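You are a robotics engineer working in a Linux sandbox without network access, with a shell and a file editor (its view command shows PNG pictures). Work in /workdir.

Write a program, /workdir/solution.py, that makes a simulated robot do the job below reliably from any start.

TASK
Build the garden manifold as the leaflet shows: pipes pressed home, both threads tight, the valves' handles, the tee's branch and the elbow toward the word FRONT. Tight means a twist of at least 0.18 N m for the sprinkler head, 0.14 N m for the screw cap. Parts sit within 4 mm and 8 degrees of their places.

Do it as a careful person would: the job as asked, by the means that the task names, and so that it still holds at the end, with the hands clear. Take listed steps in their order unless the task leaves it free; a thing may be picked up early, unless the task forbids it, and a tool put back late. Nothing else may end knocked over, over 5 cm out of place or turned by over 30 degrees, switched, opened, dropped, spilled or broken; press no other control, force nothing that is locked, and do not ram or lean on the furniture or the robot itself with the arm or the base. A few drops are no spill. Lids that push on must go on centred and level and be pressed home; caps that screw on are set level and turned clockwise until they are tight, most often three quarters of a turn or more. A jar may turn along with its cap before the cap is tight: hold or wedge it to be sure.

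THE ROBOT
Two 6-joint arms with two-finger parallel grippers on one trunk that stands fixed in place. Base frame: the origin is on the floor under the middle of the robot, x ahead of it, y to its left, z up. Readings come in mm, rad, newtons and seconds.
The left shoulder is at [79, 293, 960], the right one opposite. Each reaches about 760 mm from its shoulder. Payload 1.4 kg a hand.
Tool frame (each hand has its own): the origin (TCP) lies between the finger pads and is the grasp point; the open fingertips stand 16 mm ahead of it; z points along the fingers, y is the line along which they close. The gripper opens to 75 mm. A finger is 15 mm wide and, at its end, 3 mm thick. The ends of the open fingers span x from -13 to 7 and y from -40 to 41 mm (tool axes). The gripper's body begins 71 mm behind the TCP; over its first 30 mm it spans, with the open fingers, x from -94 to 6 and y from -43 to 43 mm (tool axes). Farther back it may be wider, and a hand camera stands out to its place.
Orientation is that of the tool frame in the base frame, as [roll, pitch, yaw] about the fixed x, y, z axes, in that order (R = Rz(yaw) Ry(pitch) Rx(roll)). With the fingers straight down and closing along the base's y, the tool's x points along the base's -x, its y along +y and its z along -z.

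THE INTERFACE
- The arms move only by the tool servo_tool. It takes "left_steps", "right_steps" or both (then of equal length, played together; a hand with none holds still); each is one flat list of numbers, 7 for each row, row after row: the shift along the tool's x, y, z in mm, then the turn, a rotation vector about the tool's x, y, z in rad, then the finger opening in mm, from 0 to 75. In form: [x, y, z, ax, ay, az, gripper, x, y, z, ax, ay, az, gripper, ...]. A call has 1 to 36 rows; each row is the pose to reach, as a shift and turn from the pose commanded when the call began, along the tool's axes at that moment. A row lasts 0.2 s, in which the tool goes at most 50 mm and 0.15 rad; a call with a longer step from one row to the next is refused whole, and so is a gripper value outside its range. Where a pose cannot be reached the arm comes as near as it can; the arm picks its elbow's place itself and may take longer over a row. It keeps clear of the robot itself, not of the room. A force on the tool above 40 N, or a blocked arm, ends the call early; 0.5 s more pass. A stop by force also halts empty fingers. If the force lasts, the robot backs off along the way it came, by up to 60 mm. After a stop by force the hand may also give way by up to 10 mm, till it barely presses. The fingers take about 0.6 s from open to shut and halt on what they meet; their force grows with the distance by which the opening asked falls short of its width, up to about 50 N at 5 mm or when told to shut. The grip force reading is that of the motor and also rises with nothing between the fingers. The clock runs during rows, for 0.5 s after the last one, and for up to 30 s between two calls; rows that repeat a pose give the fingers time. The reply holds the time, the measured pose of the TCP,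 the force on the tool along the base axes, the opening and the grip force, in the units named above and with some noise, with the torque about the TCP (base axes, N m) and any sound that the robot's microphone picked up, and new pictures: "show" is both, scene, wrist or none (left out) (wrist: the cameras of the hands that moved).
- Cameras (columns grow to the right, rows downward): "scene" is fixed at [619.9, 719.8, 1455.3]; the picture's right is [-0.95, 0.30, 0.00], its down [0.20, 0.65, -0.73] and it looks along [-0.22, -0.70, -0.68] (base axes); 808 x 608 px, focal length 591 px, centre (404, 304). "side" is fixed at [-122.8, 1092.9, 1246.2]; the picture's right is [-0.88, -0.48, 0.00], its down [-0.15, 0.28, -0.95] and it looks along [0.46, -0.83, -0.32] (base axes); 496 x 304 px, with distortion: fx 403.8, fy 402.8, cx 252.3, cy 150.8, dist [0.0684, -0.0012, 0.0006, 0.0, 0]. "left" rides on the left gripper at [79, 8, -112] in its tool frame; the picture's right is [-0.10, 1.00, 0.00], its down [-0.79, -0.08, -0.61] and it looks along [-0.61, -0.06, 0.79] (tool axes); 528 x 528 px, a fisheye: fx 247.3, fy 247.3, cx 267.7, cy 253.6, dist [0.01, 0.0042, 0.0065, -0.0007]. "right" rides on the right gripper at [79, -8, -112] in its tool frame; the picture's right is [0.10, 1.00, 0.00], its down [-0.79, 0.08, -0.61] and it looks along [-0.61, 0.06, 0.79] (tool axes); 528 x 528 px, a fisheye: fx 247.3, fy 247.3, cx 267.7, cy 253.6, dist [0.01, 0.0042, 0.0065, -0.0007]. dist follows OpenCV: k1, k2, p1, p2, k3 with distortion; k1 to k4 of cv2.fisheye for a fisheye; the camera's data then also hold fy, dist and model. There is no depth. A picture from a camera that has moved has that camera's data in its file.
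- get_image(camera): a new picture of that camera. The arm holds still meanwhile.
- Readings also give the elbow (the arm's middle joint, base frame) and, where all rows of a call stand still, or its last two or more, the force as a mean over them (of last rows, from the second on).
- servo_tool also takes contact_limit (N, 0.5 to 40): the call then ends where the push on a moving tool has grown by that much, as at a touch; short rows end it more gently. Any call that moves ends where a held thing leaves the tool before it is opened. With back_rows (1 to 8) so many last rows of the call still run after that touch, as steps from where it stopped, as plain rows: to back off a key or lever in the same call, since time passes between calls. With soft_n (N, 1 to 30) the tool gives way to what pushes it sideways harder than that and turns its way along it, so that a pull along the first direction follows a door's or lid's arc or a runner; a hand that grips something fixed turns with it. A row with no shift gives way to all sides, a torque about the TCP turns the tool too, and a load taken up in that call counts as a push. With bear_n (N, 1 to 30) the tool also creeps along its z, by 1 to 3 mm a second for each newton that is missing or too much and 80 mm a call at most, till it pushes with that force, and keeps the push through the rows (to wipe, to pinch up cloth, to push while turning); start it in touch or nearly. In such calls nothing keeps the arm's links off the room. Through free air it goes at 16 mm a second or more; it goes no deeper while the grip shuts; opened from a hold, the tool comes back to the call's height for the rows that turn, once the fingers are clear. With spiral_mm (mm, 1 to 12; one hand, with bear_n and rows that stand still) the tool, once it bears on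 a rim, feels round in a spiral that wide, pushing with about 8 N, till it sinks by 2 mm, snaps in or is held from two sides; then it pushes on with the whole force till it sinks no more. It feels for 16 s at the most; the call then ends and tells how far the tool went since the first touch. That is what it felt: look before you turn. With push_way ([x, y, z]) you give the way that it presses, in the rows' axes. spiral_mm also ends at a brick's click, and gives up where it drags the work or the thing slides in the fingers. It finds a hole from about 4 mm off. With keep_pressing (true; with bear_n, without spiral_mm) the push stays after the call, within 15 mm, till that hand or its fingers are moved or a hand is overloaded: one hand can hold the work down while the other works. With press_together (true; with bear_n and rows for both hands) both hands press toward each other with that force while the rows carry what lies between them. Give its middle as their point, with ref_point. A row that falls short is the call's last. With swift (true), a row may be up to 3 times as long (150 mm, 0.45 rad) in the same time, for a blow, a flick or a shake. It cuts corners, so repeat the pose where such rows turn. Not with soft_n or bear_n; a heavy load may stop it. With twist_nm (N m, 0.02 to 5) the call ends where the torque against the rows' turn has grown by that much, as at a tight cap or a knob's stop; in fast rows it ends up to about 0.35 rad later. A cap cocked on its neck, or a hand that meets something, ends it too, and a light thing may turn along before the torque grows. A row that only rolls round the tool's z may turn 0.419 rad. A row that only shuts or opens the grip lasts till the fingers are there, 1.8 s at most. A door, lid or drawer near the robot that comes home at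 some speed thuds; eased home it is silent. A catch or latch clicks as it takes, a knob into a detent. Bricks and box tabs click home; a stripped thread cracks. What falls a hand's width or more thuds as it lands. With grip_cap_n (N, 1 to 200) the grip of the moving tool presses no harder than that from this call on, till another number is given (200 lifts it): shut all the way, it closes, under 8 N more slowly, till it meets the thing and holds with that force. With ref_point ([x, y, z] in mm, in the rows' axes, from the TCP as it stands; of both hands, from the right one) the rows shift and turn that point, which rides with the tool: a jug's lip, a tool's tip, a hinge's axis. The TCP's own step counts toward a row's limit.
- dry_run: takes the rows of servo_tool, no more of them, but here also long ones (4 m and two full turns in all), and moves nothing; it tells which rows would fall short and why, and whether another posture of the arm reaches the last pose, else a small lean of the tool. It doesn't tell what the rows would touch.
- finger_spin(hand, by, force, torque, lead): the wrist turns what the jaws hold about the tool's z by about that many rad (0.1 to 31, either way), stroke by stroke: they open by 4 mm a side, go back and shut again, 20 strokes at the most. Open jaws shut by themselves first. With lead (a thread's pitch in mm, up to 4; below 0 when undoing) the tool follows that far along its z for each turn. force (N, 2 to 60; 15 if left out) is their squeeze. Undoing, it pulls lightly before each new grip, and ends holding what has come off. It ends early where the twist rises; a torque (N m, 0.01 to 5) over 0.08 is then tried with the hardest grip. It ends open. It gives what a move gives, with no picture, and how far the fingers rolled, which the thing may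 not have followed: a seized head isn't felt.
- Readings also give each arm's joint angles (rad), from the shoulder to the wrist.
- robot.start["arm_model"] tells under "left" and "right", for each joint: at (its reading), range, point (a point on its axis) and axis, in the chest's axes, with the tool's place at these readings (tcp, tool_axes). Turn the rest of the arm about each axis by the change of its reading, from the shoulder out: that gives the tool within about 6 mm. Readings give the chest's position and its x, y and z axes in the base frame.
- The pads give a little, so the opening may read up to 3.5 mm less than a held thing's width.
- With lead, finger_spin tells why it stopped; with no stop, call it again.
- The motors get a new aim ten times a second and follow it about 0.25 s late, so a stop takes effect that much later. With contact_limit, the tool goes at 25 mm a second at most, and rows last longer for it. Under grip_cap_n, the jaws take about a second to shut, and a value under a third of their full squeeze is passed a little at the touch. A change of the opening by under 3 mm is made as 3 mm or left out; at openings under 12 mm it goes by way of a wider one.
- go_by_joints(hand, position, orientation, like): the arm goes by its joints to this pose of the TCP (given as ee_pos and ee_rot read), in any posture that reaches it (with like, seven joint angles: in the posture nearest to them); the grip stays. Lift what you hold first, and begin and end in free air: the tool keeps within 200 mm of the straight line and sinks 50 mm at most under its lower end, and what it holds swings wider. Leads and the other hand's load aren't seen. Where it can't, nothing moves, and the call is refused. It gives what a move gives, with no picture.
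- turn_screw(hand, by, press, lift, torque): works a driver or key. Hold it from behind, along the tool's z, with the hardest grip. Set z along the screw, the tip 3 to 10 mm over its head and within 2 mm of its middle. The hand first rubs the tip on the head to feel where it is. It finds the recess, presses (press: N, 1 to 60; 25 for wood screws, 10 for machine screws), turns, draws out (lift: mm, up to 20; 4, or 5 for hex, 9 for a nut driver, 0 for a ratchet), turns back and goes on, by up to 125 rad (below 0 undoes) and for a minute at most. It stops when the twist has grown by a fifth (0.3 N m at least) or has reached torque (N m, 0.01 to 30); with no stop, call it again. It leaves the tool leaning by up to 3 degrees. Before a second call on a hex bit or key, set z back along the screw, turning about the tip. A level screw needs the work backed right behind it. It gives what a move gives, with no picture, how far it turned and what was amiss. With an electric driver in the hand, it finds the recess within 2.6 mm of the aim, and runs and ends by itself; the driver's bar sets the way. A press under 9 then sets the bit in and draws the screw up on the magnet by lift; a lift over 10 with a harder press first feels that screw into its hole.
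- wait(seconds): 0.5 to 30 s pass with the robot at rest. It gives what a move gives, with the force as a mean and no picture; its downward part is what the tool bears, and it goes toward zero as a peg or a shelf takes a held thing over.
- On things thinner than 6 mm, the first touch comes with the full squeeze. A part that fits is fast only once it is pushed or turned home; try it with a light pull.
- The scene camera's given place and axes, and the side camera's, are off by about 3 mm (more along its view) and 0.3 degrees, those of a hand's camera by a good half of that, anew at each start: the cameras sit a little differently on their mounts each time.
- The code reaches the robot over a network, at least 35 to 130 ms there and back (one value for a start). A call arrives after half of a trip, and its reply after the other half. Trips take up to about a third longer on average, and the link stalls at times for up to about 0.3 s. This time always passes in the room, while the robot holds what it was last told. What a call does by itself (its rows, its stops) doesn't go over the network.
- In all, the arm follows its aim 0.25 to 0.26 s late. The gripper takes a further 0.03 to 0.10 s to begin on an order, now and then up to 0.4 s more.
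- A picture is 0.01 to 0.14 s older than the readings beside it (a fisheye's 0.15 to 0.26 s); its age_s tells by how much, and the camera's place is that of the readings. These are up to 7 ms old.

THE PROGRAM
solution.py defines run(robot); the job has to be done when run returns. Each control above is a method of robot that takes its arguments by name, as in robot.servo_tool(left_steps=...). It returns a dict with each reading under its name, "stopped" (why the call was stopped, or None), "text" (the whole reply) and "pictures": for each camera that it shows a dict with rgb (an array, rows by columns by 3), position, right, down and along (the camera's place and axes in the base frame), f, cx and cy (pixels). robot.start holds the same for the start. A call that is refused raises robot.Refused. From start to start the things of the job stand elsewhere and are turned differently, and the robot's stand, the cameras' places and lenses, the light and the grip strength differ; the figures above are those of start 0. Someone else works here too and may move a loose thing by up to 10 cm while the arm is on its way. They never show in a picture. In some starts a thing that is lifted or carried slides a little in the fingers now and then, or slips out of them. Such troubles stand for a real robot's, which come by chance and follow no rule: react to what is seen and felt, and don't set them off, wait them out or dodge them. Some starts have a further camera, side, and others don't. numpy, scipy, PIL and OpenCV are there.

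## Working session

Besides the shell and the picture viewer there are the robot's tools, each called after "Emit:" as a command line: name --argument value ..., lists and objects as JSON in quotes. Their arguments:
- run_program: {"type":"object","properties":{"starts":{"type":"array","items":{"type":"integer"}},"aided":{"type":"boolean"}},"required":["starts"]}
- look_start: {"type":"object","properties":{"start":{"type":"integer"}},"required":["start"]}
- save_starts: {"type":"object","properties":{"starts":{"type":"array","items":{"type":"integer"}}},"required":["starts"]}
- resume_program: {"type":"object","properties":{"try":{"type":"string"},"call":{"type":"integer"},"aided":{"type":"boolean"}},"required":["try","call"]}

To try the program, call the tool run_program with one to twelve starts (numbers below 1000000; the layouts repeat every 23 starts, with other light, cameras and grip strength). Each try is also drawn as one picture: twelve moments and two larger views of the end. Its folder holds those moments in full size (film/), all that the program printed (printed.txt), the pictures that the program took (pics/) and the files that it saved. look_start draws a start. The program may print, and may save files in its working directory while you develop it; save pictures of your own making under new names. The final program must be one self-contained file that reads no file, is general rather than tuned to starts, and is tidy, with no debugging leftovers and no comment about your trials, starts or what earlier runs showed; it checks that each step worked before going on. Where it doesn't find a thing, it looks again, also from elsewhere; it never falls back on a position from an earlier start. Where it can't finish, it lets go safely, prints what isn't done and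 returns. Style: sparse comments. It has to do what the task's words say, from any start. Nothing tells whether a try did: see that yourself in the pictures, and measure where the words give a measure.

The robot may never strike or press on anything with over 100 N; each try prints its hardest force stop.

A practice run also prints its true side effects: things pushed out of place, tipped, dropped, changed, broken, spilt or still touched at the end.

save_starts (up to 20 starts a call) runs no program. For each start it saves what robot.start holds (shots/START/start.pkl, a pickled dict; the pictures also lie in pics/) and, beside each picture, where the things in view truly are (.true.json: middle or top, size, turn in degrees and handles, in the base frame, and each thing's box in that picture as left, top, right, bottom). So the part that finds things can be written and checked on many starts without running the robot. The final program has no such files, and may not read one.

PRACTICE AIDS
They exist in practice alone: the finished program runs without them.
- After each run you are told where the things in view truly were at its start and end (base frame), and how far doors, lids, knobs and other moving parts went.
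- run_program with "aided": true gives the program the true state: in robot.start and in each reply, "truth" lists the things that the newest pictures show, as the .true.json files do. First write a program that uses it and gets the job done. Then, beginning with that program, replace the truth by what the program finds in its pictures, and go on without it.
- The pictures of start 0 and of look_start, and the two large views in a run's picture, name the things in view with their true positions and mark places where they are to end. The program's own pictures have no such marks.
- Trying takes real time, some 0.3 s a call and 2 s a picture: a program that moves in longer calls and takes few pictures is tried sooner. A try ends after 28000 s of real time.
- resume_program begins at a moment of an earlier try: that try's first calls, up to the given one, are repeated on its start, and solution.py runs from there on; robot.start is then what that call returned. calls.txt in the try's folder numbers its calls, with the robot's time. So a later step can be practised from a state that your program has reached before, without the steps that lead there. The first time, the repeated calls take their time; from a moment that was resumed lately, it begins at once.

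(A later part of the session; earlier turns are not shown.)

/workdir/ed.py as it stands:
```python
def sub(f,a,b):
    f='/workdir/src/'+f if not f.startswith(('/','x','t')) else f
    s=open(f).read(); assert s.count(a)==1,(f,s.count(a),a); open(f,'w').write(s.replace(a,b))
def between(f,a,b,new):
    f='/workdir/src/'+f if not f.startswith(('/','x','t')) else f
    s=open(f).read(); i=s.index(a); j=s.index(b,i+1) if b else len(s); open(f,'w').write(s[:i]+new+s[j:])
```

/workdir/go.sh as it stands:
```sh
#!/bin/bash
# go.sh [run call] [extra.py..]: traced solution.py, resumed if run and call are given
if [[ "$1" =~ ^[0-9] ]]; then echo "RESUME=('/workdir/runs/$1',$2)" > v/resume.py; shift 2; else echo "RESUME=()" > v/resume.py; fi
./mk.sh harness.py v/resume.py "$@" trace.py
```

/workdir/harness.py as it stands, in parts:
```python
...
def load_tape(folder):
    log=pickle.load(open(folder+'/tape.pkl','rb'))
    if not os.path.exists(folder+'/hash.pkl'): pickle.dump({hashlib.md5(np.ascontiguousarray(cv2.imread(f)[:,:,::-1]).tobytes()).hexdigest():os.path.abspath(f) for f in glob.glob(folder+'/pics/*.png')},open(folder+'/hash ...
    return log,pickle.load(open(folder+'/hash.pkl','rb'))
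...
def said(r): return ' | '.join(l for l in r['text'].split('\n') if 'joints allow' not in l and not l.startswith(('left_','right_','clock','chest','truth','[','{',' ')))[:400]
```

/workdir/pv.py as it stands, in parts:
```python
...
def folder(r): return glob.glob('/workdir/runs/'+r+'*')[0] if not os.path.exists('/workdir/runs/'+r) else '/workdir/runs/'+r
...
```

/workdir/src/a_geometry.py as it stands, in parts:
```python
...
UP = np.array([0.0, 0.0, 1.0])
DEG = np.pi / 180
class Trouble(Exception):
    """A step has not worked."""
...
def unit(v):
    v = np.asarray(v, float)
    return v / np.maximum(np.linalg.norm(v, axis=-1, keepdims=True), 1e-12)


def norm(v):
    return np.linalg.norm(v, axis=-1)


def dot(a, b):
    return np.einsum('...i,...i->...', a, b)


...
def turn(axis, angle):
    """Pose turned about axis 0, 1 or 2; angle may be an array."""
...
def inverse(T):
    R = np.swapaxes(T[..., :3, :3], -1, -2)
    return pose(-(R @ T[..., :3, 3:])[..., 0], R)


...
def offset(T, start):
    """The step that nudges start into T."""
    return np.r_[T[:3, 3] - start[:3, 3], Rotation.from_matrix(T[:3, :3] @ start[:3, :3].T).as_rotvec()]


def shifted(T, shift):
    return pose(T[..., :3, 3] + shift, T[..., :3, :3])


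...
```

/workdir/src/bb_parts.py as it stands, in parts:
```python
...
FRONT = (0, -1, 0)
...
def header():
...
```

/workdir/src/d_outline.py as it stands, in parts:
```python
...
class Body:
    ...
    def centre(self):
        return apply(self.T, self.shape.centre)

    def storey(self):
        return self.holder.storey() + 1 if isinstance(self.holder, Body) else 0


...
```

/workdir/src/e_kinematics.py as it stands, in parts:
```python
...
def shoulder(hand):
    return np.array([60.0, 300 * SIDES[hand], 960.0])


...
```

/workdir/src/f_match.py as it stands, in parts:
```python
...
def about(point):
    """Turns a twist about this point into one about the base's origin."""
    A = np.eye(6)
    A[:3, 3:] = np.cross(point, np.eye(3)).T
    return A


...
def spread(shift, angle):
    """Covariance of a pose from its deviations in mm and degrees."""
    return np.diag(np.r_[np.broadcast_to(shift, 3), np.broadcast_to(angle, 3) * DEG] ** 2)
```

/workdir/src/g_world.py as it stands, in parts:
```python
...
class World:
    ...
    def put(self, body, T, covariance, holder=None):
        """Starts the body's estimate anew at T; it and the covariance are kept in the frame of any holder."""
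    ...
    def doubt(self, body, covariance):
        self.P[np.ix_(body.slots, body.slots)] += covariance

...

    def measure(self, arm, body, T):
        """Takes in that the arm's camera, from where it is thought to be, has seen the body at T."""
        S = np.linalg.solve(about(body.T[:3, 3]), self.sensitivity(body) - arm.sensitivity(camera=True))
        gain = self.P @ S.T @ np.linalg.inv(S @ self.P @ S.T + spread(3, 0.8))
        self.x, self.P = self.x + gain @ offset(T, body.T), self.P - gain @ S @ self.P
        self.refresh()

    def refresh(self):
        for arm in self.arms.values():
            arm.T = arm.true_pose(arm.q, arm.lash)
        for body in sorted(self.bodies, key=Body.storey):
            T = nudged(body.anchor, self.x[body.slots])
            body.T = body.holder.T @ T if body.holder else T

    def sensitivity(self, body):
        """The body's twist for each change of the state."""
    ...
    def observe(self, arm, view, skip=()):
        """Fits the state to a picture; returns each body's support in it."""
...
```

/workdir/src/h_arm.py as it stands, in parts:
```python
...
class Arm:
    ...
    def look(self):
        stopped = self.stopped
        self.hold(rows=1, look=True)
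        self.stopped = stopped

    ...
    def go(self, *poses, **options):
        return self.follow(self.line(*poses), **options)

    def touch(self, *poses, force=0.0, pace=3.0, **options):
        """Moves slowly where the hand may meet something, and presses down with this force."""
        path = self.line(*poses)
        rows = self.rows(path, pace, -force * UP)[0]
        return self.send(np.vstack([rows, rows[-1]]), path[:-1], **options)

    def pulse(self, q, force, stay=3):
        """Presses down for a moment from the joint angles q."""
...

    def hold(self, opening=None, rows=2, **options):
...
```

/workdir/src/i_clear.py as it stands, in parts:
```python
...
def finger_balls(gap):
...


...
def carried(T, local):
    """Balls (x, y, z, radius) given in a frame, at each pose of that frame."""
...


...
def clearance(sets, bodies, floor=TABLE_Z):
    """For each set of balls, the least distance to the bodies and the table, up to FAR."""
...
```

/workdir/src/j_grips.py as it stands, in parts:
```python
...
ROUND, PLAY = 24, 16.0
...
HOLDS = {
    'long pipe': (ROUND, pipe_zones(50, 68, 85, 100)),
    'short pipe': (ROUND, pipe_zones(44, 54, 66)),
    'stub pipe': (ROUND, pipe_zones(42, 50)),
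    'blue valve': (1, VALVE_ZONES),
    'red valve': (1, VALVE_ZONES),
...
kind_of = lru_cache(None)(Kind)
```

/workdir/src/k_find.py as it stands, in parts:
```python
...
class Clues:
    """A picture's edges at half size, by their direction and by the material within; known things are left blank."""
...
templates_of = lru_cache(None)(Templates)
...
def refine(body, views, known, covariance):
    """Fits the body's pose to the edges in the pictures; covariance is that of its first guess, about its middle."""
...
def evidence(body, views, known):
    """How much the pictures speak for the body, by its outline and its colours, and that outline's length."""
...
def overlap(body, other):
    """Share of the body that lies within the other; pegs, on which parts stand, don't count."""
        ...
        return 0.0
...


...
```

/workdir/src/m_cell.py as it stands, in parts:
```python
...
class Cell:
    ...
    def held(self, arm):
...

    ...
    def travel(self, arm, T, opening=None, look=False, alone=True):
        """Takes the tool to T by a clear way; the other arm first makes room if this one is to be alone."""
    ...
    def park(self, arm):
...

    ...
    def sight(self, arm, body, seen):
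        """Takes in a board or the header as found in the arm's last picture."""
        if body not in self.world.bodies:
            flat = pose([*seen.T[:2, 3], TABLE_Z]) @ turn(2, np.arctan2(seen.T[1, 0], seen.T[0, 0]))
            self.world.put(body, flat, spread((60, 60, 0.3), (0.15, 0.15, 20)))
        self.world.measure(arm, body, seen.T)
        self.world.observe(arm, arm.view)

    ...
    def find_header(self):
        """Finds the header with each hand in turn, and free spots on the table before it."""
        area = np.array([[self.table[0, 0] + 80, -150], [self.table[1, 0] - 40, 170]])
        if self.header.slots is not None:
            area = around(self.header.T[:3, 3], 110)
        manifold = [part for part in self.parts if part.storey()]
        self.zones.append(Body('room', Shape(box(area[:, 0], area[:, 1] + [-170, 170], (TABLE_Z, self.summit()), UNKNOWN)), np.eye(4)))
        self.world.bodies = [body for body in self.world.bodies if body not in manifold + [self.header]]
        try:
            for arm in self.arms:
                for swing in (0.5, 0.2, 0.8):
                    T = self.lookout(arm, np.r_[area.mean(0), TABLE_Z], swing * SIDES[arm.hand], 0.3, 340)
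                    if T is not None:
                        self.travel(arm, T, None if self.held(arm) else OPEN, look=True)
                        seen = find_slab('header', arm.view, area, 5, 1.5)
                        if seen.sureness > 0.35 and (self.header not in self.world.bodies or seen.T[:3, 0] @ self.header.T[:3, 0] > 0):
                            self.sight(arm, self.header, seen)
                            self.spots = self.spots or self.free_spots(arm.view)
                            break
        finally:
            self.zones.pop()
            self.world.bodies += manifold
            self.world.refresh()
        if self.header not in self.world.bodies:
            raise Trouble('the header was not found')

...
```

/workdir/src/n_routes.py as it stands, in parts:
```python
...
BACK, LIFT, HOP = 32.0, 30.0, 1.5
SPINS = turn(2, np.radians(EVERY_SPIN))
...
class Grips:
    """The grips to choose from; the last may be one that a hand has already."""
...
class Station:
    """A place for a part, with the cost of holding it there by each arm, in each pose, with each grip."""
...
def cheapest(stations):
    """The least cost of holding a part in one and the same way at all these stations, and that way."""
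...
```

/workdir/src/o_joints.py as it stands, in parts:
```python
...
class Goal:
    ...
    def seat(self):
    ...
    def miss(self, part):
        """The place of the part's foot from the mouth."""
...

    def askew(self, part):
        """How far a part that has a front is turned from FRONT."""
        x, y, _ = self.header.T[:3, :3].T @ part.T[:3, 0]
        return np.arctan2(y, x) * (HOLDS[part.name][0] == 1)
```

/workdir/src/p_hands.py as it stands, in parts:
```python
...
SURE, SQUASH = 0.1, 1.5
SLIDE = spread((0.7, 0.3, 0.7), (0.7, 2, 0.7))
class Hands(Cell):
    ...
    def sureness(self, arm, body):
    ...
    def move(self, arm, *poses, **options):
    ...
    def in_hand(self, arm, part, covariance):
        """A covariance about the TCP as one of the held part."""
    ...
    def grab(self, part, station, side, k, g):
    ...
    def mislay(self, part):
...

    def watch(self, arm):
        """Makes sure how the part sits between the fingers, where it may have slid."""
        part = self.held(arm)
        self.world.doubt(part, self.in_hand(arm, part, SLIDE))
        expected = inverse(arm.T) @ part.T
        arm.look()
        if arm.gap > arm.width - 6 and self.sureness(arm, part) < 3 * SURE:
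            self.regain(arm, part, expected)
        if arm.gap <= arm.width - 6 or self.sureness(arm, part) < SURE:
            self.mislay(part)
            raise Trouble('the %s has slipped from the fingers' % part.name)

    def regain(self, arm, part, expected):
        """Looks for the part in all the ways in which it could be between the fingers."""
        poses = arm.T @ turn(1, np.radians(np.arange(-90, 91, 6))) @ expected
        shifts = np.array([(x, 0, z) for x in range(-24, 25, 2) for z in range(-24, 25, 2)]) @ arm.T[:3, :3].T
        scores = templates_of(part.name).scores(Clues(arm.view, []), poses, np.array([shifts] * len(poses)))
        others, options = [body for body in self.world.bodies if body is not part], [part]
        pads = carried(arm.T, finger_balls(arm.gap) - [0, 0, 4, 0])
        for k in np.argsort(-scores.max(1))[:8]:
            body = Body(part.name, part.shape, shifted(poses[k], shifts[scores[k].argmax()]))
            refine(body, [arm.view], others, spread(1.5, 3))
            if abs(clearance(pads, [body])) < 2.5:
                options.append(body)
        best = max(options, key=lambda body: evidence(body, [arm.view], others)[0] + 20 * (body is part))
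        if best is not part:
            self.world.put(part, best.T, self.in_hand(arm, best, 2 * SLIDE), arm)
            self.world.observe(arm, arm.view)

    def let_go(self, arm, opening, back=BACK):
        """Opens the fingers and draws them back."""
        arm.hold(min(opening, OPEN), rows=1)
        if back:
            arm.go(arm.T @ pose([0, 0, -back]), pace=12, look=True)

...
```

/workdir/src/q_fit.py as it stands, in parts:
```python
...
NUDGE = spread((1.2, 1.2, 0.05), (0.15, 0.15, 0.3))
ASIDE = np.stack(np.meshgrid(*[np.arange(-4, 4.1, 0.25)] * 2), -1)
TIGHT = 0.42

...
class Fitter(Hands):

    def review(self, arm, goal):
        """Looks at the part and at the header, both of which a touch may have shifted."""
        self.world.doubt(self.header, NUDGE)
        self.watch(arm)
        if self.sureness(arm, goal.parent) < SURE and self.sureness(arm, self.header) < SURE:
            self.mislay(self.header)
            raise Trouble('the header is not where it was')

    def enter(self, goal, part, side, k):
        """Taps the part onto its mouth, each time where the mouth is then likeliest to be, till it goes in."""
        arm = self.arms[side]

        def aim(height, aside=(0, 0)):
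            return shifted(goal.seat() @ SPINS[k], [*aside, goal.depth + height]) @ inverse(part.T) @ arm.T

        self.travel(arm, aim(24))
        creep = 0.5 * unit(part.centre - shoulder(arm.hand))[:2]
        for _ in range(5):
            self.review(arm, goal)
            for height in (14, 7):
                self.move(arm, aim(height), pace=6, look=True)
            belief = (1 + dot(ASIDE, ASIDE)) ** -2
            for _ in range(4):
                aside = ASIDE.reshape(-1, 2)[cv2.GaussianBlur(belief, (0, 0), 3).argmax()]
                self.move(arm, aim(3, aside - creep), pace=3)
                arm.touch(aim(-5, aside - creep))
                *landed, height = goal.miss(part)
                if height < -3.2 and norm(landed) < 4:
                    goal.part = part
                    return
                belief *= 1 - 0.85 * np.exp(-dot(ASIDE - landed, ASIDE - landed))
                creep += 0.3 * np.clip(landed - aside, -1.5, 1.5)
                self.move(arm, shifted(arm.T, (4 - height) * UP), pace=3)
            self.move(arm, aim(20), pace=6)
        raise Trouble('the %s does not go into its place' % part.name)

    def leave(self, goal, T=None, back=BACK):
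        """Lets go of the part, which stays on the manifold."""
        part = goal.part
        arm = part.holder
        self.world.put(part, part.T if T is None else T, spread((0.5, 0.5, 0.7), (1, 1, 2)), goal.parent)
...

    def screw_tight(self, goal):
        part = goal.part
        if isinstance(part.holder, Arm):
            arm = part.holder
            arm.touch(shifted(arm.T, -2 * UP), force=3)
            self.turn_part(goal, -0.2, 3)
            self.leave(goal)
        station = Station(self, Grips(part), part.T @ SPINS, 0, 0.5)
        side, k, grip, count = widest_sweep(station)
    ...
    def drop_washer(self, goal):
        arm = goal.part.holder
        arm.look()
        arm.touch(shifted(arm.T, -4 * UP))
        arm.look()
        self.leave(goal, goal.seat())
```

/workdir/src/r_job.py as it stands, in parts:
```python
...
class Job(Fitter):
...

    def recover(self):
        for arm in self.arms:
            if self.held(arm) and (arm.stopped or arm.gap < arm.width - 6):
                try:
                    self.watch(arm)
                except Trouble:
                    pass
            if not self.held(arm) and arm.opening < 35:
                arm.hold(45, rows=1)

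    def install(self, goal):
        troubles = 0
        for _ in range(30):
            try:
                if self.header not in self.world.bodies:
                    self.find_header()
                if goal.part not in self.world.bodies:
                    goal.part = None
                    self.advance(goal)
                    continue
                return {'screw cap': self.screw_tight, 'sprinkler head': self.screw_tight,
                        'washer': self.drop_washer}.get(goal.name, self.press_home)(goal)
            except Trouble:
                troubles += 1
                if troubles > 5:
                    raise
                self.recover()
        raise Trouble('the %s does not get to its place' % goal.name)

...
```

```bash
cd /workdir && cp -r src v/src_ctx6 && python - <<'E'
from ed import *
between('g_world.py','    def measure(self','    def refresh','''    def measure(self, body, T, frame, covariance):
        """Takes in that the body is at T, as judged from a frame with this sensitivity."""
        S = np.linalg.solve(about(body.T[:3, 3]), self.sensitivity(body) - frame)
        gain = self.P @ S.T @ np.linalg.inv(S @ self.P @ S.T + covariance)
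        self.x, self.P = self.x + gain @ offset(T, body.T), self.P - gain @ S @ self.P
        self.refresh()

''')
sub('m_cell.py','self.world.measure(arm, body, seen.T)','self.world.measure(body, seen.T, arm.sensitivity(camera=True), spread(3, 0.8))')
sub('m_cell.py','''        manifold = [part for part in self.parts if part.storey()]
''','''        for arm in self.arms:
            self.park(arm)
        manifold = [part for part in self.parts if part.storey()]
''')
sub('o_joints.py','''    def askew(self, part):
        """How far a part that has a front is turned from FRONT."""
        x, y, _ = self.header.T[:3, :3].T @ part.T[:3, 0]
        return np.arctan2(y, x) * (HOLDS[part.name][0] == 1)
''','''    def spin(self, part):
        x, y, _ = self.header.T[:3, :3].T @ part.T[:3, 0]
        return np.arctan2(y, x)

    def askew(self, part):
        """How far a part that has a front is turned from FRONT."""
        return self.spin(part) * (HOLDS[part.name][0] == 1)

    def on_axis(self, part, height=None):
        """The part's pose straight on the mouth, with its foot at this height or else where it is."""
        height = self.miss(part)[2] if height is None else height
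        return shifted(self.seat() @ turn(2, self.spin(part)), (height + self.depth) * UP)
''')
between('p_hands.py','    def watch(self','    def let_go','''    def watch(self, arm):
        """Makes sure how the part sits between the fingers, where it may have slid."""
        part = self.held(arm)
        self.world.doubt(part, self.in_hand(arm, part, SLIDE))
        expected = inverse(arm.T) @ part.T
        arm.look()
        if arm.gap > arm.width - 6 and self.sureness(arm, part) < 2.5 * SURE:
            self.regain(arm, part, expected)
        if arm.gap <= arm.width - 6 or self.sureness(arm, part) < SURE / 2:
            self.mislay(part)
            raise Trouble('the %s has slipped from the fingers' % part.name)

    def regain(self, arm, part, expected):
        """Looks for the part in all the ways in which it could be between the fingers."""
        angles = np.radians(np.arange(-90, 91, 6))
        poses = arm.T @ turn(1, angles) @ expected
        shifts = np.array([(x, 0, z) for x in range(-24, 25, 2) for z in range(-24, 25, 2)]) @ arm.T[:3, :3].T
        scores = templates_of(part.name).scores(Clues(arm.view, []), poses, np.array([shifts] * len(poses)))
        others, pads = [body for body in self.world.bodies if body is not part], carried(arm.T, finger_balls(arm.gap) - [0, 0, 4, 0])
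        best, bar = None, 1.5 * max(self.sureness(arm, part), SURE)
        for k in np.argsort(-scores.max(1))[:8]:
            body = Body(part.name, part.shape, shifted(poses[k], shifts[scores[k].argmax()]))
            refine(body, [arm.view], others, spread(1.5, 3))
            total, length = evidence(body, [arm.view], others)
            score = total / (length + 40) - 0.1 * abs(angles[k])
            if score > bar and abs(clearance(pads, [body])) < 2.5 and all(overlap(body, other) < 0.05 for other in others):
                best, bar = body, score
        if best:
            self.world.put(part, best.T, self.in_hand(arm, best, 2 * SLIDE), arm)
            self.world.observe(arm, arm.view)

''')
between('q_fit.py','    def review(self','    def screw_tight','''    def review(self, arm, goal):
        """Looks at the part and at the header, both of which a touch may have shifted."""
        self.world.doubt(self.header, NUDGE)
        if goal.part:
            self.world.doubt(goal.part, self.in_hand(arm, goal.part, SLIDE))
            self.world.measure(goal.part, goal.on_axis(goal.part), self.world.sensitivity(goal.parent), GUIDED)
            arm.look()
        else:
            self.watch(arm)
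            if self.sureness(arm, goal.parent) < SURE and self.sureness(arm, self.header) < SURE:
                self.mislay(self.header)
                raise Trouble('the header is not where it was')

    def enter(self, goal, part, side, k):
        """Taps the part onto its mouth, each time where the mouth is then likeliest to be, till it goes in."""
        arm = self.arms[side]

        def aim(height, aside=(0, 0)):
            return shifted(goal.seat() @ SPINS[k], [*aside, goal.depth + height]) @ inverse(part.T) @ arm.T

        self.travel(arm, aim(24))
        creep = 0.5 * unit(part.centre - shoulder(arm.hand))[:2]
        for _ in range(5):
            self.review(arm, goal)
            for height in (14, 7):
                self.move(arm, aim(height), pace=6, look=True)
            belief = (1 + dot(ASIDE, ASIDE)) ** -2
            for _ in range(4):
                aside = ASIDE.reshape(-1, 2)[cv2.GaussianBlur(belief, (0, 0), 3).argmax()]
                self.move(arm, aim(3, aside - creep), pace=3)
                arm.touch(aim(-5, aside - creep))
                *landed, height = goal.miss(part)
                if height < -3.2 and norm(landed) < 4:
                    goal.part = part
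                    return
                belief *= 1 - 0.85 * np.exp(-dot(ASIDE - landed, ASIDE - landed))
                creep += 0.3 * np.clip(landed - aside, -1.5, 1.5)
                self.move(arm, shifted(arm.T, (4 - height) * UP), pace=3)
            self.move(arm, aim(20), pace=6)
        raise Trouble('the %s does not go into its place' % part.name)

    def leave(self, goal, height=None, back=BACK):
        """Lets go of the part, which stays on the manifold with its foot at this height."""
        part = goal.part
        arm = part.holder
        self.world.put(part, goal.on_axis(part, height), spread((0.3, 0.3, 0.7), (0.5, 0.5, 2)), goal.parent)
        self.world.doubt(self.header, NUDGE)
        self.let_go(arm, arm.gap + PLAY, back)

    def sink(self, goal):
        """Lets the part slide down as far as it goes without force."""
        part, arm = goal.part, goal.part.holder
        for _ in range(3):
            arm.touch(goal.on_axis(part, -goal.depth - 1) @ inverse(part.T) @ arm.T)
            self.review(arm, goal)
            if goal.miss(part)[2] < 3 - goal.depth:
                return
        self.move(arm, shifted(arm.T, (20 - goal.miss(part)[2]) * UP), pace=6)
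        goal.part = None
        raise Trouble('the %s sticks on its way in' % part.name)

    def turn_part(self, goal, angle, force=0.0, **options):
        part, arm = goal.part, goal.part.holder
        angles = np.linspace(0, angle, int(abs(angle) / 0.08) + 2)[1:]
        return arm.touch(*goal.on_axis(part) @ turn(2, angles) @ inverse(part.T) @ arm.T, force=force, pace=20, **options)

    def regrip(self, goal, angle):
        """Takes the part anew, in the best way to turn it by the angle and then press it."""
        part = goal.part
        if isinstance(part.holder, Arm):
            self.leave(goal, -goal.depth)
        grips, poses = Grips(part), part.T @ kind_of(part.name).alike[:HOLDS[part.name][0]]
        stations = [Station(self, grips, poses @ turn(2, turned), 0, work) for turned, work in ((0, 0), (angle, 2))]
        cost, choice = cheapest(stations)
        if np.isinf(cost):
            raise Trouble('no way to take hold of the ' + part.name)
        self.grab(part, stations[0], *choice)

    def face_front(self, goal):
        part = goal.part
        for _ in range(6):
            if abs(goal.askew(part)) < 2 * DEG:
                return
            if abs(goal.askew(part)) > 8 * DEG:
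                self.regrip(goal, -goal.askew(part))
            self.turn_part(goal, -goal.askew(part))
            self.review(part.holder, goal)
        if abs(goal.askew(part)) > 5 * DEG:
            raise Trouble('the %s does not turn to the front' % part.name)

    def press(self, goal):
        """Presses harder and harder; returns whether the part has snapped home."""
        arm = goal.part.holder
        q = arm.q
        for force in range(12, 41, 4):
            if 'snap' in arm.sounds or not arm.pulse(q, force):
                break
        return 'snap' in arm.sounds

    def press_home(self, goal):
        for arm in self.arms:
            arm.sounds = ''
        for _ in range(2):
            if not isinstance(goal.part.holder, Arm):
                self.regrip(goal, 0)
            self.sink(goal)
            self.face_front(goal)
            fast = self.press(goal)
            self.leave(goal, -goal.depth)
            if fast:
                return
        raise Trouble('the %s does not snap home' % goal.name)

''')
sub('q_fit.py','TIGHT = 0.42','GUIDED = spread((0.6, 0.6, 99), (1, 1, 999))\nTIGHT = 0.42')
sub('q_fit.py','self.leave(goal, goal.seat())','self.leave(goal, -goal.depth)')
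between('r_job.py','    def recover(self','    def install','''    def recover(self, goal):
        """After a mishap, frees the hands from the manifold and makes sure what they hold."""
        for arm in self.arms:
            part = self.held(arm)
            if part and arm.gap < arm.width - 6:
                self.mislay(part)
            elif part and part is goal.part:
                self.leave(goal)
            elif part and norm(goal.miss(part)) < 20:
                arm.go(shifted(arm.T, 25 * UP), pace=6)
            if not self.held(arm) and arm.opening < 35:
                arm.hold(45, rows=1)

''')
sub('r_job.py','''                troubles += 1
                if troubles > 5:
                    raise
                self.recover()
''','''                self.recover(goal)
                troubles += 1
                if troubles > 5:
                    raise
''')
E
cat > x8.py <<'E'
LEAFLET_SUB=[1,5,2,6]
def _go(self):
    for k in LEAFLET_SUB:
        goal=self.goals[k]
        self.install(goal); goal.done=True
Job.build=_go
_ph=Job.press_home
def _ph2(self,goal):
    try: _ph(self,goal)
    except Trouble as e:
        if 'snap' not in str(e): raise
        print('NOT SNAPPED',goal.name)
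Job.press_home=_ph2
_plan=plan
def plan(cell,part,goal):
    c,r=_plan(cell,part,goal)
    if part.name.endswith('pipe') and not part.holder and part.centre[1]<300: c+=5
    return c,r
E
./go.sh 022_start63 20 x8.py
```

```text
(no output)
```

Emit:
resume_program --try "022_start63" --call 20 --aided true

```text
start 63: the program ran to its end; ended at 369 s after 134 calls; force stops 0; side effects: none; picture: runs/024_start63/film.png
truly, at the start (base frame, mm): manifold header middle [418.0, -41.0, 767.0], turned -84.0 degrees; threaded adaptor middle [501.0, -313.0, 752.0], turned -92.0 degrees; rubber washer middle [331.0, -351.0, 738.0], turned -94.0 degrees; blue-handled stop valve middle [506.0, -362.0, 768.0], turned -94.0 degrees; red-handled stop valve middle [502.0, -417.0, 768.0], turned -94.0 degrees; banded tee middle [495.0, -471.0, 768.0], turned -94.0 degrees; hose tail middle [421.0, -384.0, 756.0], turned -94.0 degrees; spout elbow middle [403.0, -438.0, 756.0], turned -94.0 degrees; stop end middle [490.0, -516.0, 744.0], turned -106.0 degrees; long pipe middle [524.0, 328.0, 786.0], turned -89.0 degrees; short pipe middle [461.0, 327.0, 769.0], turned -89.0 degrees; short pipe middle [429.0, 263.0, 769.0], turned -89.0 degrees; long pipe middle [492.0, 264.0, 786.0], turned -89.0 degrees; sprinkler head middle [328.0, -405.0, 751.0], turned -94.0 degrees; screw cap middle [281.0, -453.0, 736.0], turned 154.0 degrees; stub pipe middle [335.0, 325.0, 760.0], turned -89.0 degrees
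truly, at the end (base frame, mm): manifold header middle [416.0, -40.0, 767.0], turned -84.0 degrees; threaded adaptor middle [501.0, -313.0, 752.0], turned -92.0 degrees; rubber washer middle [331.0, -351.0, 738.0], turned -94.0 degrees; blue-handled stop valve middle [449.0, -341.0, 748.0], turned -177.0 degrees; red-handled stop valve middle [502.0, -417.0, 768.0], turned -94.0 degrees; banded tee middle [495.0, -471.0, 768.0], turned -94.0 degrees; hose tail middle [421.0, -384.0, 756.0], turned -94.0 degrees; spout elbow middle [403.0, -438.0, 756.0], turned -94.0 degrees; stop end middle [490.0, -516.0, 744.0], turned -106.0 degrees; long pipe middle [523.0, 327.0, 786.0], turned -87.0 degrees; short pipe middle [407.0, 45.0, 810.0], turned -122.0 degrees; short pipe middle [429.0, 262.0, 769.0], turned -89.0 degrees; long pipe middle [491.0, 264.0, 786.0], turned -89.0 degrees; sprinkler head middle [328.0, -405.0, 751.0], turned -94.0 degrees; screw cap middle [281.0, -453.0, 736.0], turned 154.0 degrees; stub pipe middle [334.0, 325.0, 760.0], turned -89.0 degrees
```

```bash
cd /workdir && grep -v "sure " runs/024_start63/out.txt | cut -c1-175 | head -150
```

```text
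>install #20 t=125 == short pipe
 >grab #20 t=125 short pipe L at(461 327 728) axis(0.0 0.0 1.0) tilt14 reach403 grip(0 0 54) cost0.1 play16
    21r travel<park g75.0 F(-0 0 -1) Tz-0.04
    22l travel<grab g38.1 F(-1 0 1) Tz-0.02 s40 T(-1.0 0.4 1.3) t0 y-89.0
    23l grab<take g38.1 F(0 0 0) Tz0.02 s40 T(-0.9 0.3 1.1) t0 y-89.0
    24l close_in<grab g38.1 F(-0 0 -0) Tz0.03 s42 T(-0.7 0.2 0.9) t0 y-89.0
    25l grasp<grab g20.7 F(-0 -1 0) Tz-0.03
    26l grasp<grab g20.7 F(-0 -0 1) Tz-0.02
    27l take<advance g20.7 F(1 0 -1) Tz-0.01
    28l watch<take g20.7 F(-1 1 -2) Tz0.00 hand(4.3 0.2 13.9) s31 T(-1.2 0.3 1.0) t0 y-89.0
 >regain #28 t=143 
 >enter #28 t=143 
    29l travel<enter g20.7 F(-2 1 -1) Tz0.01 miss(-0.2 0.8 24.1) lean0.3
    30l watch<review g20.7 F(-1 1 0) Tz0.05 miss(-0.6 1.3 24.5) lean0.7 hand(4.8 0.1 12.9) s48 T(-0.4 0.2 -0.7) t1 y-136.0 |65 T(1.5 0.8 0.1) t0 y-84.0
    31l enter<advance g20.7 F(-1 0 0) Tz-0.01 miss(-0.1 -1.0 13.9) lean0.1 hand(5.1 0.0 12.5) s50 T(0.8 0.1 -1.1) t1 y-136.0 |65 T(1.7 0.8 0.1) t0 y-84.0
    32l enter<advance g20.7 F(-2 -0 0) Tz0.03 miss(-1.1 -0.2 8.2) lean0.4 hand(5.4 0.1 12.0) s51 T(0.6 -0.7 -1.5) t1 y-137.0 |65 T(1.7 0.7 0.1) t0 y-84.0
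    33l enter<advance g20.7 F(-1 1 -0) Tz0.00 miss(-1.8 -0.4 1.6) lean0.6
    34l touch<enter g20.7 F(-1 1 3) Tz-0.01 miss(-0.1 -0.8 0.5) lean0.6
    35l enter<advance g20.7 F(-1 1 0) Tz0.01 miss(-1.0 0.6 1.7) lean0.7
    36l enter<advance g20.7 F(0 -1 0) Tz-0.01 miss(-1.2 0.6 3.4) lean0.6
    37l touch<enter g20.7 F(1 0 4) Tz0.01 miss(1.7 -0.9 1.5) lean0.5
    38l enter<advance g20.7 F(-1 2 -0) Tz-0.01 miss(-0.6 0.4 2.4) lean0.6
    39l enter<advance g20.7 F(3 -2 0) Tz-0.01 miss(0.0 0.2 4.8) lean0.4
    40l touch<enter g20.7 F(1 -1 6) Tz0.01 miss(2.0 -1.2 1.6) lean0.5
    41l enter<advance g20.7 F(-0 1 -0) Tz0.01 miss(0.6 -0.8 2.7) lean0.5
    42l enter<advance g20.7 F(2 -1 -0) Tz0.03 miss(0.1 0.3 4.4) lean0.5
    43l touch<enter g20.7 F(-0 0 4) Tz0.04 miss(0.9 -0.5 0.9) lean0.6
    44l enter<advance g20.7 F(-1 0 -1) Tz-0.01 miss(-0.3 0.2 2.3) lean0.5
    45l enter<advance g20.7 F(-1 0 -1) Tz-0.01 miss(1.0 -0.9 23.2) lean0.5
    46l watch<review g20.7 F(-0 -0 -1) Tz0.01 miss(1.4 -0.2 23.2) lean0.3 hand(5.6 0.0 11.6) s48 T(0.5 -0.7 -1.6) t1 y-136.0 |66 T(2.0 0.9 0.0) t0 y-84.0
    47l enter<advance g20.7 F(0 0 0) Tz0.01 miss(2.2 -1.1 15.3) lean0.3 hand(5.7 0.0 11.5) s45 T(0.5 -0.9 -1.7) t1 y-136.0 |66 T(1.9 0.8 0.0) t0 y-84.0
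    48l enter<advance g20.7 F(1 0 0) Tz-0.02 miss(1.3 -1.0 7.5) lean0.6 hand(5.8 0.0 11.2) s52 T(1.2 0.2 -1.9) t1 y-136.0 |65 T(2.0 0.8 0.0) t0 y-84.0
    49l enter<advance g20.7 F(1 -1 0) Tz0.04 miss(-1.3 0.9 2.7) lean0.9
    50l touch<enter g20.7 F(0 0 6) Tz0.00 miss(-0.7 0.2 -0.5) lean0.5
    51l enter<advance g20.7 F(2 -1 -1) Tz0.01 miss(-0.6 1.1 3.5) lean0.7
    52l enter<advance g20.7 F(2 -1 -1) Tz0.00 miss(-1.7 1.3 3.2) lean0.7
    53l touch<enter g20.7 F(-2 2 6) Tz0.02 miss(-2.1 3.0 1.1) lean0.7
    54l enter<advance g20.7 F(-1 0 0) Tz-0.01 miss(-2.7 2.5 2.3) lean0.7
    55l enter<advance g20.7 F(-1 2 0) Tz-0.01 miss(-2.1 2.5 2.1) lean0.7
    56l touch<enter g20.7 F(-1 2 2) Tz0.00 miss(0.5 0.2 0.6) lean0.5
    57l enter<advance g20.7 F(-0 1 -1) Tz0.00 miss(-2.2 1.7 2.4) lean0.9
    58l enter<advance g20.7 F(-1 0 -0) Tz-0.02 miss(-2.1 2.4 2.4) lean0.9
    59l touch<enter g20.7 F(-0 -1 6) Tz-0.01 miss(-2.0 2.1 1.6) lean0.9
    60l enter<advance g20.7 F(1 -0 0) Tz0.01 miss(-3.0 2.8 3.6) lean1.1
    61l enter<advance g20.7 F(-0 0 -1) Tz0.01 miss(-0.2 0.2 18.7) lean0.9
    62l watch<review g20.7 F(0 1 -0) Tz0.01 miss(-0.5 0.5 18.6) lean0.9 hand(6.0 0.0 11.0) s48 T(1.6 -0.2 -2.1) t2 y-137.0 |66 T(1.8 0.8 -0.0) t0 y-84.0
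    63l enter<advance g20.7 F(0 0 1) Tz0.03 miss(2.7 -1.8 16.1) lean0.6 hand(6.0 0.0 10.9) s47 T(0.9 -0.5 -2.6) t1 y-137.0 |66 T(1.8 0.7 -0.0) t0 y-84.0
    64l enter<advance g20.7 F(-0 0 1) Tz-0.03 miss(-0.3 0.2 6.7) lean0.7 hand(6.1 0.0 10.8) s53 T(1.5 -1.2 -2.1) t2 y-137.0 |65 T(1.7 0.7 -0.0) t0 y-84.0
    65l enter<advance g20.7 F(-1 1 0) Tz0.03 miss(-1.1 -0.1 2.4) lean0.7
    66l touch<enter g20.7 F(0 0 -0) Tz0.00 miss(-1.1 0.5 -4.5) lean0.9
 >press_home #66 t=198 
    67l touch<sink g20.7 F(-0 1 5) Tz0.02 miss(-1.2 0.3 -14.6) lean0.8
    68l review<sink g20.7 F(0 0 4) Tz0.00 miss(-0.4 0.2 -14.3) lean0.7 hand(5.7 0.0 10.8) s45 T(1.0 -0.3 -2.1) t2 y-137.0 |64 T(2.0 0.8 -0.0) t0 y-84.0
    69l touch<sink g20.7 F(-2 2 4) Tz0.04 miss(-0.1 0.6 -14.4) lean0.7
    70l review<sink g20.7 F(-2 2 5) Tz0.03 miss(-0.4 0.1 -14.5) lean0.7 hand(5.6 0.1 11.0) s44 T(0.6 -0.6 -1.9) t2 y-137.0 |63 T(1.6 0.4 -0.0) t0 y-84.0
    71l touch<sink g20.7 F(-1 1 5) Tz0.02 miss(-0.9 -0.2 -14.6) lean0.7
    72l review<sink g20.7 F(-2 0 4) Tz0.03 miss(-0.3 0.1 -14.6) lean0.7 hand(5.6 0.1 11.0) s45 T(1.1 -0.4 -1.8) t2 y-137.0 |63 T(2.3 0.7 -0.0) t0 y-84.0
    73l sink<press_home g20.7 F(-1 0 -1) Tz0.01 miss(-1.2 1.3 17.8) lean1.0
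!!TROUBLE press_home 73 the short pipe sticks on its way in
 >recover #73 t=209 
    74l recover<install g20.7 F(-2 0 -1) Tz0.02 miss(-2.3 2.0 41.0) lean1.1
 >enter #74 t=212 
    75l travel<enter g20.7 F(-1 1 1) Tz0.00 miss(1.2 0.6 23.9) lean0.6
    76l watch<review g20.7 F(0 1 0) Tz0.02 miss(1.9 0.5 23.8) lean0.1 hand(5.9 -0.0 10.8) s46 T(1.0 -1.0 -2.2) t1 y-137.0 |66 T(1.8 1.1 -0.0) t0 y-84.0
    77l enter<advance g20.7 F(0 -1 0) Tz-0.01 miss(-0.3 -0.4 16.7) lean0.7 hand(6.1 0.0 10.5) s47 T(1.8 -1.4 -3.1) t2 y-137.0 |67 T(1.8 1.0 -0.1) t0 y-84.0
    78l enter<advance g20.7 F(-0 1 -0) Tz0.03 miss(-1.5 0.7 7.0) lean1.3 hand(6.1 0.0 10.6) s48 T(1.4 -1.2 -2.4) t3 y-137.0 |64 T(1.6 1.0 -0.1) t0 y-84.0
    79l enter<advance g20.7 F(1 0 -1) Tz-0.02 miss(0.0 -0.7 3.1) lean0.7
    80l touch<enter g20.7 F(-0 -1 5) Tz-0.02 miss(0.8 -0.5 2.3) lean0.7
    81l enter<advance g20.7 F(-2 1 -0) Tz0.00 miss(-0.4 0.3 4.8) lean1.0
    82l enter<advance g20.7 F(2 -1 -1) Tz0.01 miss(1.7 -0.7 3.4) lean0.6
    83l touch<enter g20.7 F(1 0 6) Tz0.00 miss(1.3 -0.6 2.6) lean0.6
    84l enter<advance g20.7 F(-0 -0 -0) Tz0.04 miss(-1.0 0.4 2.8) lean0.8
    85l enter<advance g20.7 F(0 -0 -0) Tz0.01 miss(-0.3 0.7 2.8) lean0.8
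    86l touch<enter g20.7 F(1 -0 1) Tz-0.02 miss(-0.3 0.9 -4.6) lean0.7
 >press_home #86 t=227 
    87l touch<sink g20.7 F(-1 0 7) Tz-0.01 miss(-0.6 1.0 -12.6) lean0.8
    88l review<sink g20.7 F(-0 0 6) Tz-0.01 miss(-0.4 0.2 -12.2) lean0.7 hand(5.7 0.0 10.8) s46 T(1.6 -1.5 -2.1) t2 y-137.0 |64 T(1.3 0.6 -0.0) t0 y-84.0
    89l touch<sink g20.7 F(-1 1 8) Tz0.02 miss(-0.4 0.2 -12.5) lean0.7
    90l review<sink g20.7 F(0 1 6) Tz-0.03 miss(-0.4 0.2 -12.5) lean0.8 hand(5.7 0.0 10.8) s44 T(1.7 -1.5 -1.8) t2 y-137.0 |65 T(1.5 0.6 -0.0) t0 y-84.0
    91l touch<sink g20.7 F(-1 2 6) Tz0.02 miss(-0.8 -0.1 -13.0) lean0.8
    92l review<sink g20.7 F(-2 1 5) Tz0.01 miss(-0.3 0.2 -12.9) lean0.8 hand(5.6 -0.0 10.9) s47 T(2.1 -1.3 -2.4) t2 y-137.0 |63 T(2.0 0.8 0.0) t0 y-84.0
    93l sink<press_home g20.7 F(-1 0 -0) Tz0.03 miss(-1.6 0.9 16.7) lean1.0
!!TROUBLE press_home 93 the short pipe sticks on its way in
 >recover #93 t=239 
    94l recover<install g20.7 F(-2 1 -1) Tz0.01 miss(-1.3 1.5 39.1) lean1.0
 >enter #94 t=241 
    95l travel<enter g20.7 F(0 0 1) Tz-0.03 miss(-0.2 -2.9 24.8) lean0.8
    96l watch<review g20.7 F(0 -1 -0) Tz-0.02 miss(0.4 -2.6 24.0) lean0.7 hand(5.7 0.1 11.3) s49 T(0.8 -0.5 -2.4) t2 y-122.0 |68 T(1.5 0.6 -0.0) t0 y-84.0
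    97l enter<advance g20.7 F(-0 0 1) Tz-0.03 miss(-0.7 -1.9 15.5) lean0.8 hand(5.6 0.1 11.4) s50 T(0.8 -0.1 -1.9) t2 y-122.0 |67 T(1.5 0.6 -0.0) t0 y-84.0
    98l enter<advance g20.7 F(-0 -0 -0) Tz-0.04 miss(0.2 -1.5 7.8) lean0.8 hand(5.5 0.2 11.5) s50 T(0.9 0.3 -2.2) t1 y-122.0 |66 T(1.4 0.6 -0.0) t0 y-84.0
    99l enter<advance g20.7 F(0 -0 0) Tz-0.04 miss(-0.6 -0.7 4.6) lean0.8
    100l touch<enter g20.7 F(2 0 4) Tz-0.02 miss(-0.1 -0.4 1.3) lean0.8
    101l enter<advance g20.7 F(1 -1 -2) Tz0.01 miss(-1.0 0.1 2.2) lean0.7
    102l enter<advance g20.7 F(-1 1 -0) Tz-0.01 miss(-2.5 1.3 2.2) lean1.1
    103l touch<enter g20.7 F(0 -0 4) Tz-0.01 miss(-0.3 -0.8 0.8) lean0.8
    104l enter<advance g20.7 F(0 1 -0) Tz0.00 miss(-1.7 0.8 1.8) lean1.0
    105l enter<advance g20.7 F(1 -1 0) Tz0.03 miss(-0.7 0.2 4.5) lean0.7
    106l touch<enter g20.7 F(-1 -0 3) Tz0.00 miss(0.7 -0.5 1.3) lean0.6
    107l enter<advance g20.7 F(1 -1 -0) Tz-0.05 miss(0.5 0.2 2.1) lean0.6
    108l enter<advance g20.7 F(-1 1 0) Tz0.00 miss(-2.6 2.1 2.7) lean0.9
    109l touch<enter g20.7 F(-1 0 3) Tz-0.03 miss(-0.2 -0.3 0.3) lean0.7
    110l enter<advance g20.7 F(0 0 -1) Tz0.01 miss(-1.4 1.1 2.8) lean0.9
    111l enter<advance g20.7 F(0 1 -2) Tz-0.02 miss(-0.4 1.7 20.3) lean0.7
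    112l watch<review g20.7 F(-0 0 0) Tz0.00 miss(-0.4 1.3 20.3) lean0.7 hand(5.5 0.2 11.5) s50 T(0.3 -0.6 -1.7) t1 y-122.0 |67 T(1.0 0.5 -0.1) t0 y-84.0
    113l enter<advance g20.7 F(-2 1 0) Tz-0.03 miss(1.0 -0.2 13.3) lean0.8 hand(5.5 0.2 11.5) s50 T(0.9 0.1 -1.8) t1 y-122.0 |67 T(1.2 0.5 -0.1) t0 y-84.0
    114l enter<advance g20.7 F(1 -0 0) Tz0.00 miss(2.0 -1.5 10.8) lean0.7 hand(5.5 0.2 11.5) s52 T(1.1 0.3 -2.3) t1 y-122.0 |67 T(1.2 0.6 -0.1) t0 y-84.0
    115l enter<advance g20.7 F(-0 0 1) Tz0.00 miss(0.4 -0.3 4.5) lean0.7
    116l touch<enter g20.7 F(0 0 5) Tz0.00 miss(1.0 -0.1 0.9) lean0.7
    117l enter<advance g20.7 F(0 1 -2) Tz-0.01 miss(-0.5 1.8 1.5) lean0.7
    118l enter<advance g20.7 F(-1 -0 -1) Tz0.03 miss(-0.4 1.7 4.4) lean0.7
    119l touch<enter g20.7 F(0 -0 6) Tz0.00 miss(0.9 -1.0 1.3) lean0.8
    120l enter<advance g20.7 F(0 0 -1) Tz-0.03 miss(0.8 -0.3 2.2) lean0.8
    121l enter<advance g20.7 F(3 -1 0) Tz0.01 miss(-1.4 0.3 2.4) lean0.9
    122l touch<enter g20.7 F(-1 -0 5) Tz-0.01 miss(0.3 -0.4 0.9) lean0.8
    123l enter<advance g20.7 F(-0 0 -1) Tz-0.01 miss(-1.5 0.9 2.0) lean1.1
    124l enter<advance g20.7 F(2 -1 1) Tz0.03 miss(-0.9 1.3 4.5) lean0.8
    125l touch<enter g20.7 F(0 -1 6) Tz0.01 miss(-2.1 2.2 1.3) lean0.8
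    126l enter<advance g20.7 F(0 -0 -1) Tz-0.02 miss(-3.3 2.1 2.7) lean1.0
    127l enter<advance g20.7 F(-0 1 -1) Tz0.00 miss(1.5 -0.3 20.6) lean0.8
    128l watch<review g20.7 F(-0 0 -1) Tz-0.03 miss(1.5 -0.4 20.4) lean0.9 hand(5.4 0.1 11.6) s50 T(0.3 0.4 -1.9) t2 y-122.0 |66 T(1.0 0.6 -0.1) t0 y-84.0
    129l enter<advance g20.7 F(2 -0 0) Tz0.01 miss(3.0 -1.6 16.6) lean0.5 hand(5.4 0.1 11.6) s51 T(1.2 0.6 -2.2) t1 y-122.0 |67 T(1.2 0.7 -0.2) t0 y-84.0
    130l enter<advance g20.7 F(-0 0 0) Tz-0.06 miss(0.9 -0.2 7.1) lean0.7 hand(5.4 0.1 11.6) s53 T(0.2 0.2 -1.7) t1 y-122.0 |67 T(1.1 0.7 -0.2) t0 y-84.0
    131l enter<advance g20.7 F(2 -1 -1) Tz0.00 miss(-1.8 1.0 1.3) lean0.7
    132l touch<enter g20.7 F(0 1 -0) Tz-0.01 miss(-0.9 0.2 -5.3) lean0.7
 >press_home #132 t=295 
    133l touch<sink g20.7 F(-0 0 3) Tz0.00 miss(-0.7 0.7 -19.6) lean0.8
    134l review<sink g20.7 F(-0 -0 3) Tz0.01 miss(-0.3 0.2 -19.5) lean0.5 hand(5.2 0.1 11.5) s46 T(0.4 0.4 -2.0) t1 y-122.0 |62 T(1.0 0.4 -0.1) t0 y-84.0
    135l pulse12<press g20.7 F(-1 -0 3) Tz-0.02 miss(-1.0 0.6 -21.5) lean0.6 HEARD snap
  >leave #135 t=302 
    136l let_go<leave g36.7 F(-0 -0 1) Tz0.01 miss(-0.3 -0.1 -22.3) lean0.8
    137l let_go<leave g36.7 F(0 1 -0) Tz-0.03 miss(-0.3 0.0 -22.7) lean0.5 s58 T(0.8 1.1 -0.8) t0 y-122.0 |64 T(1.4 0.8 -0.2) t0 y-84.0
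>install #137 t=304 == blue valve
 >grab #137 t=304 blue valve R at(512 -364 727) axis(0.0 0.0 1.0) tilt36 reach455 grip(-0 -2 71) cost0.2 play16
    138l travel<park g36.7 F(0 0 -0) Tz0.02
    139r travel<grab g43.1 F(0 0 1) Tz0.01 s65 T(1.8 1.7 1.4) t0 y-94.0
    140r grab<take g43.1 F(-2 1 1) Tz0.03 s59 T(1.7 1.7 1.4) t0 y-94.0
    141r close_in<grab g43.1 F(-1 1 -0) Tz-0.01 s59 T(1.9 1.7 1.3) t0 y-94.0
    142r close_in<grab g43.1 F(1 -0 -0) Tz0.00 s58 T(1.9 1.7 1.2) t0 y-94.0
    143r grasp<grab g0.0 F(1 -1 1) Tz-0.02
    144r grasp<grab g0.0 F(2 -0 -2) Tz-0.02
    145r let_go<grasp g42.6 F(-1 0 -0) Tz0.00
    146r let_go<grasp g42.6 F(2 0 0) Tz0.00 s0 T(-55.1 22.7 -18.8) t93 y-177.0
!!TROUBLE grab 146 the fingers missed the blue valve
 >recover #146 t=323 
 >grab #146 t=323 blue valve R at(511 -364 728) axis(0.0 0.0 1.0) tilt37 reach454 grip(-0 -2 71) cost0.2 play16
    147r travel<grab g42.6 F(0 1 1) Tz-0.02 s0 T(-55.9 22.2 -18.9) t93 y-177.0
!!TROUBLE grab 147 the blue valve is not where it was
 >recover #147 t=325 
 >seek #147 t=325 
>search 147 ['blue valve'] [[370.0, -498.0], [640.0, -228.0]]
```

```bash
cd /workdir && python pv.py 024_start63 28,32,64,72,130,134 3 60 267 215 && cp v/a.png v/b.png && O=0 python pv.py 024_start63 142,146 1 264 264 264; python - <<'E'
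from pv import *
log,files=load_tape(folder('024_start63'))
for n in (143,144): print(said(log[n][2]),log[n][2]['clock'])
E
```

```text
 319.3
 320.3
```

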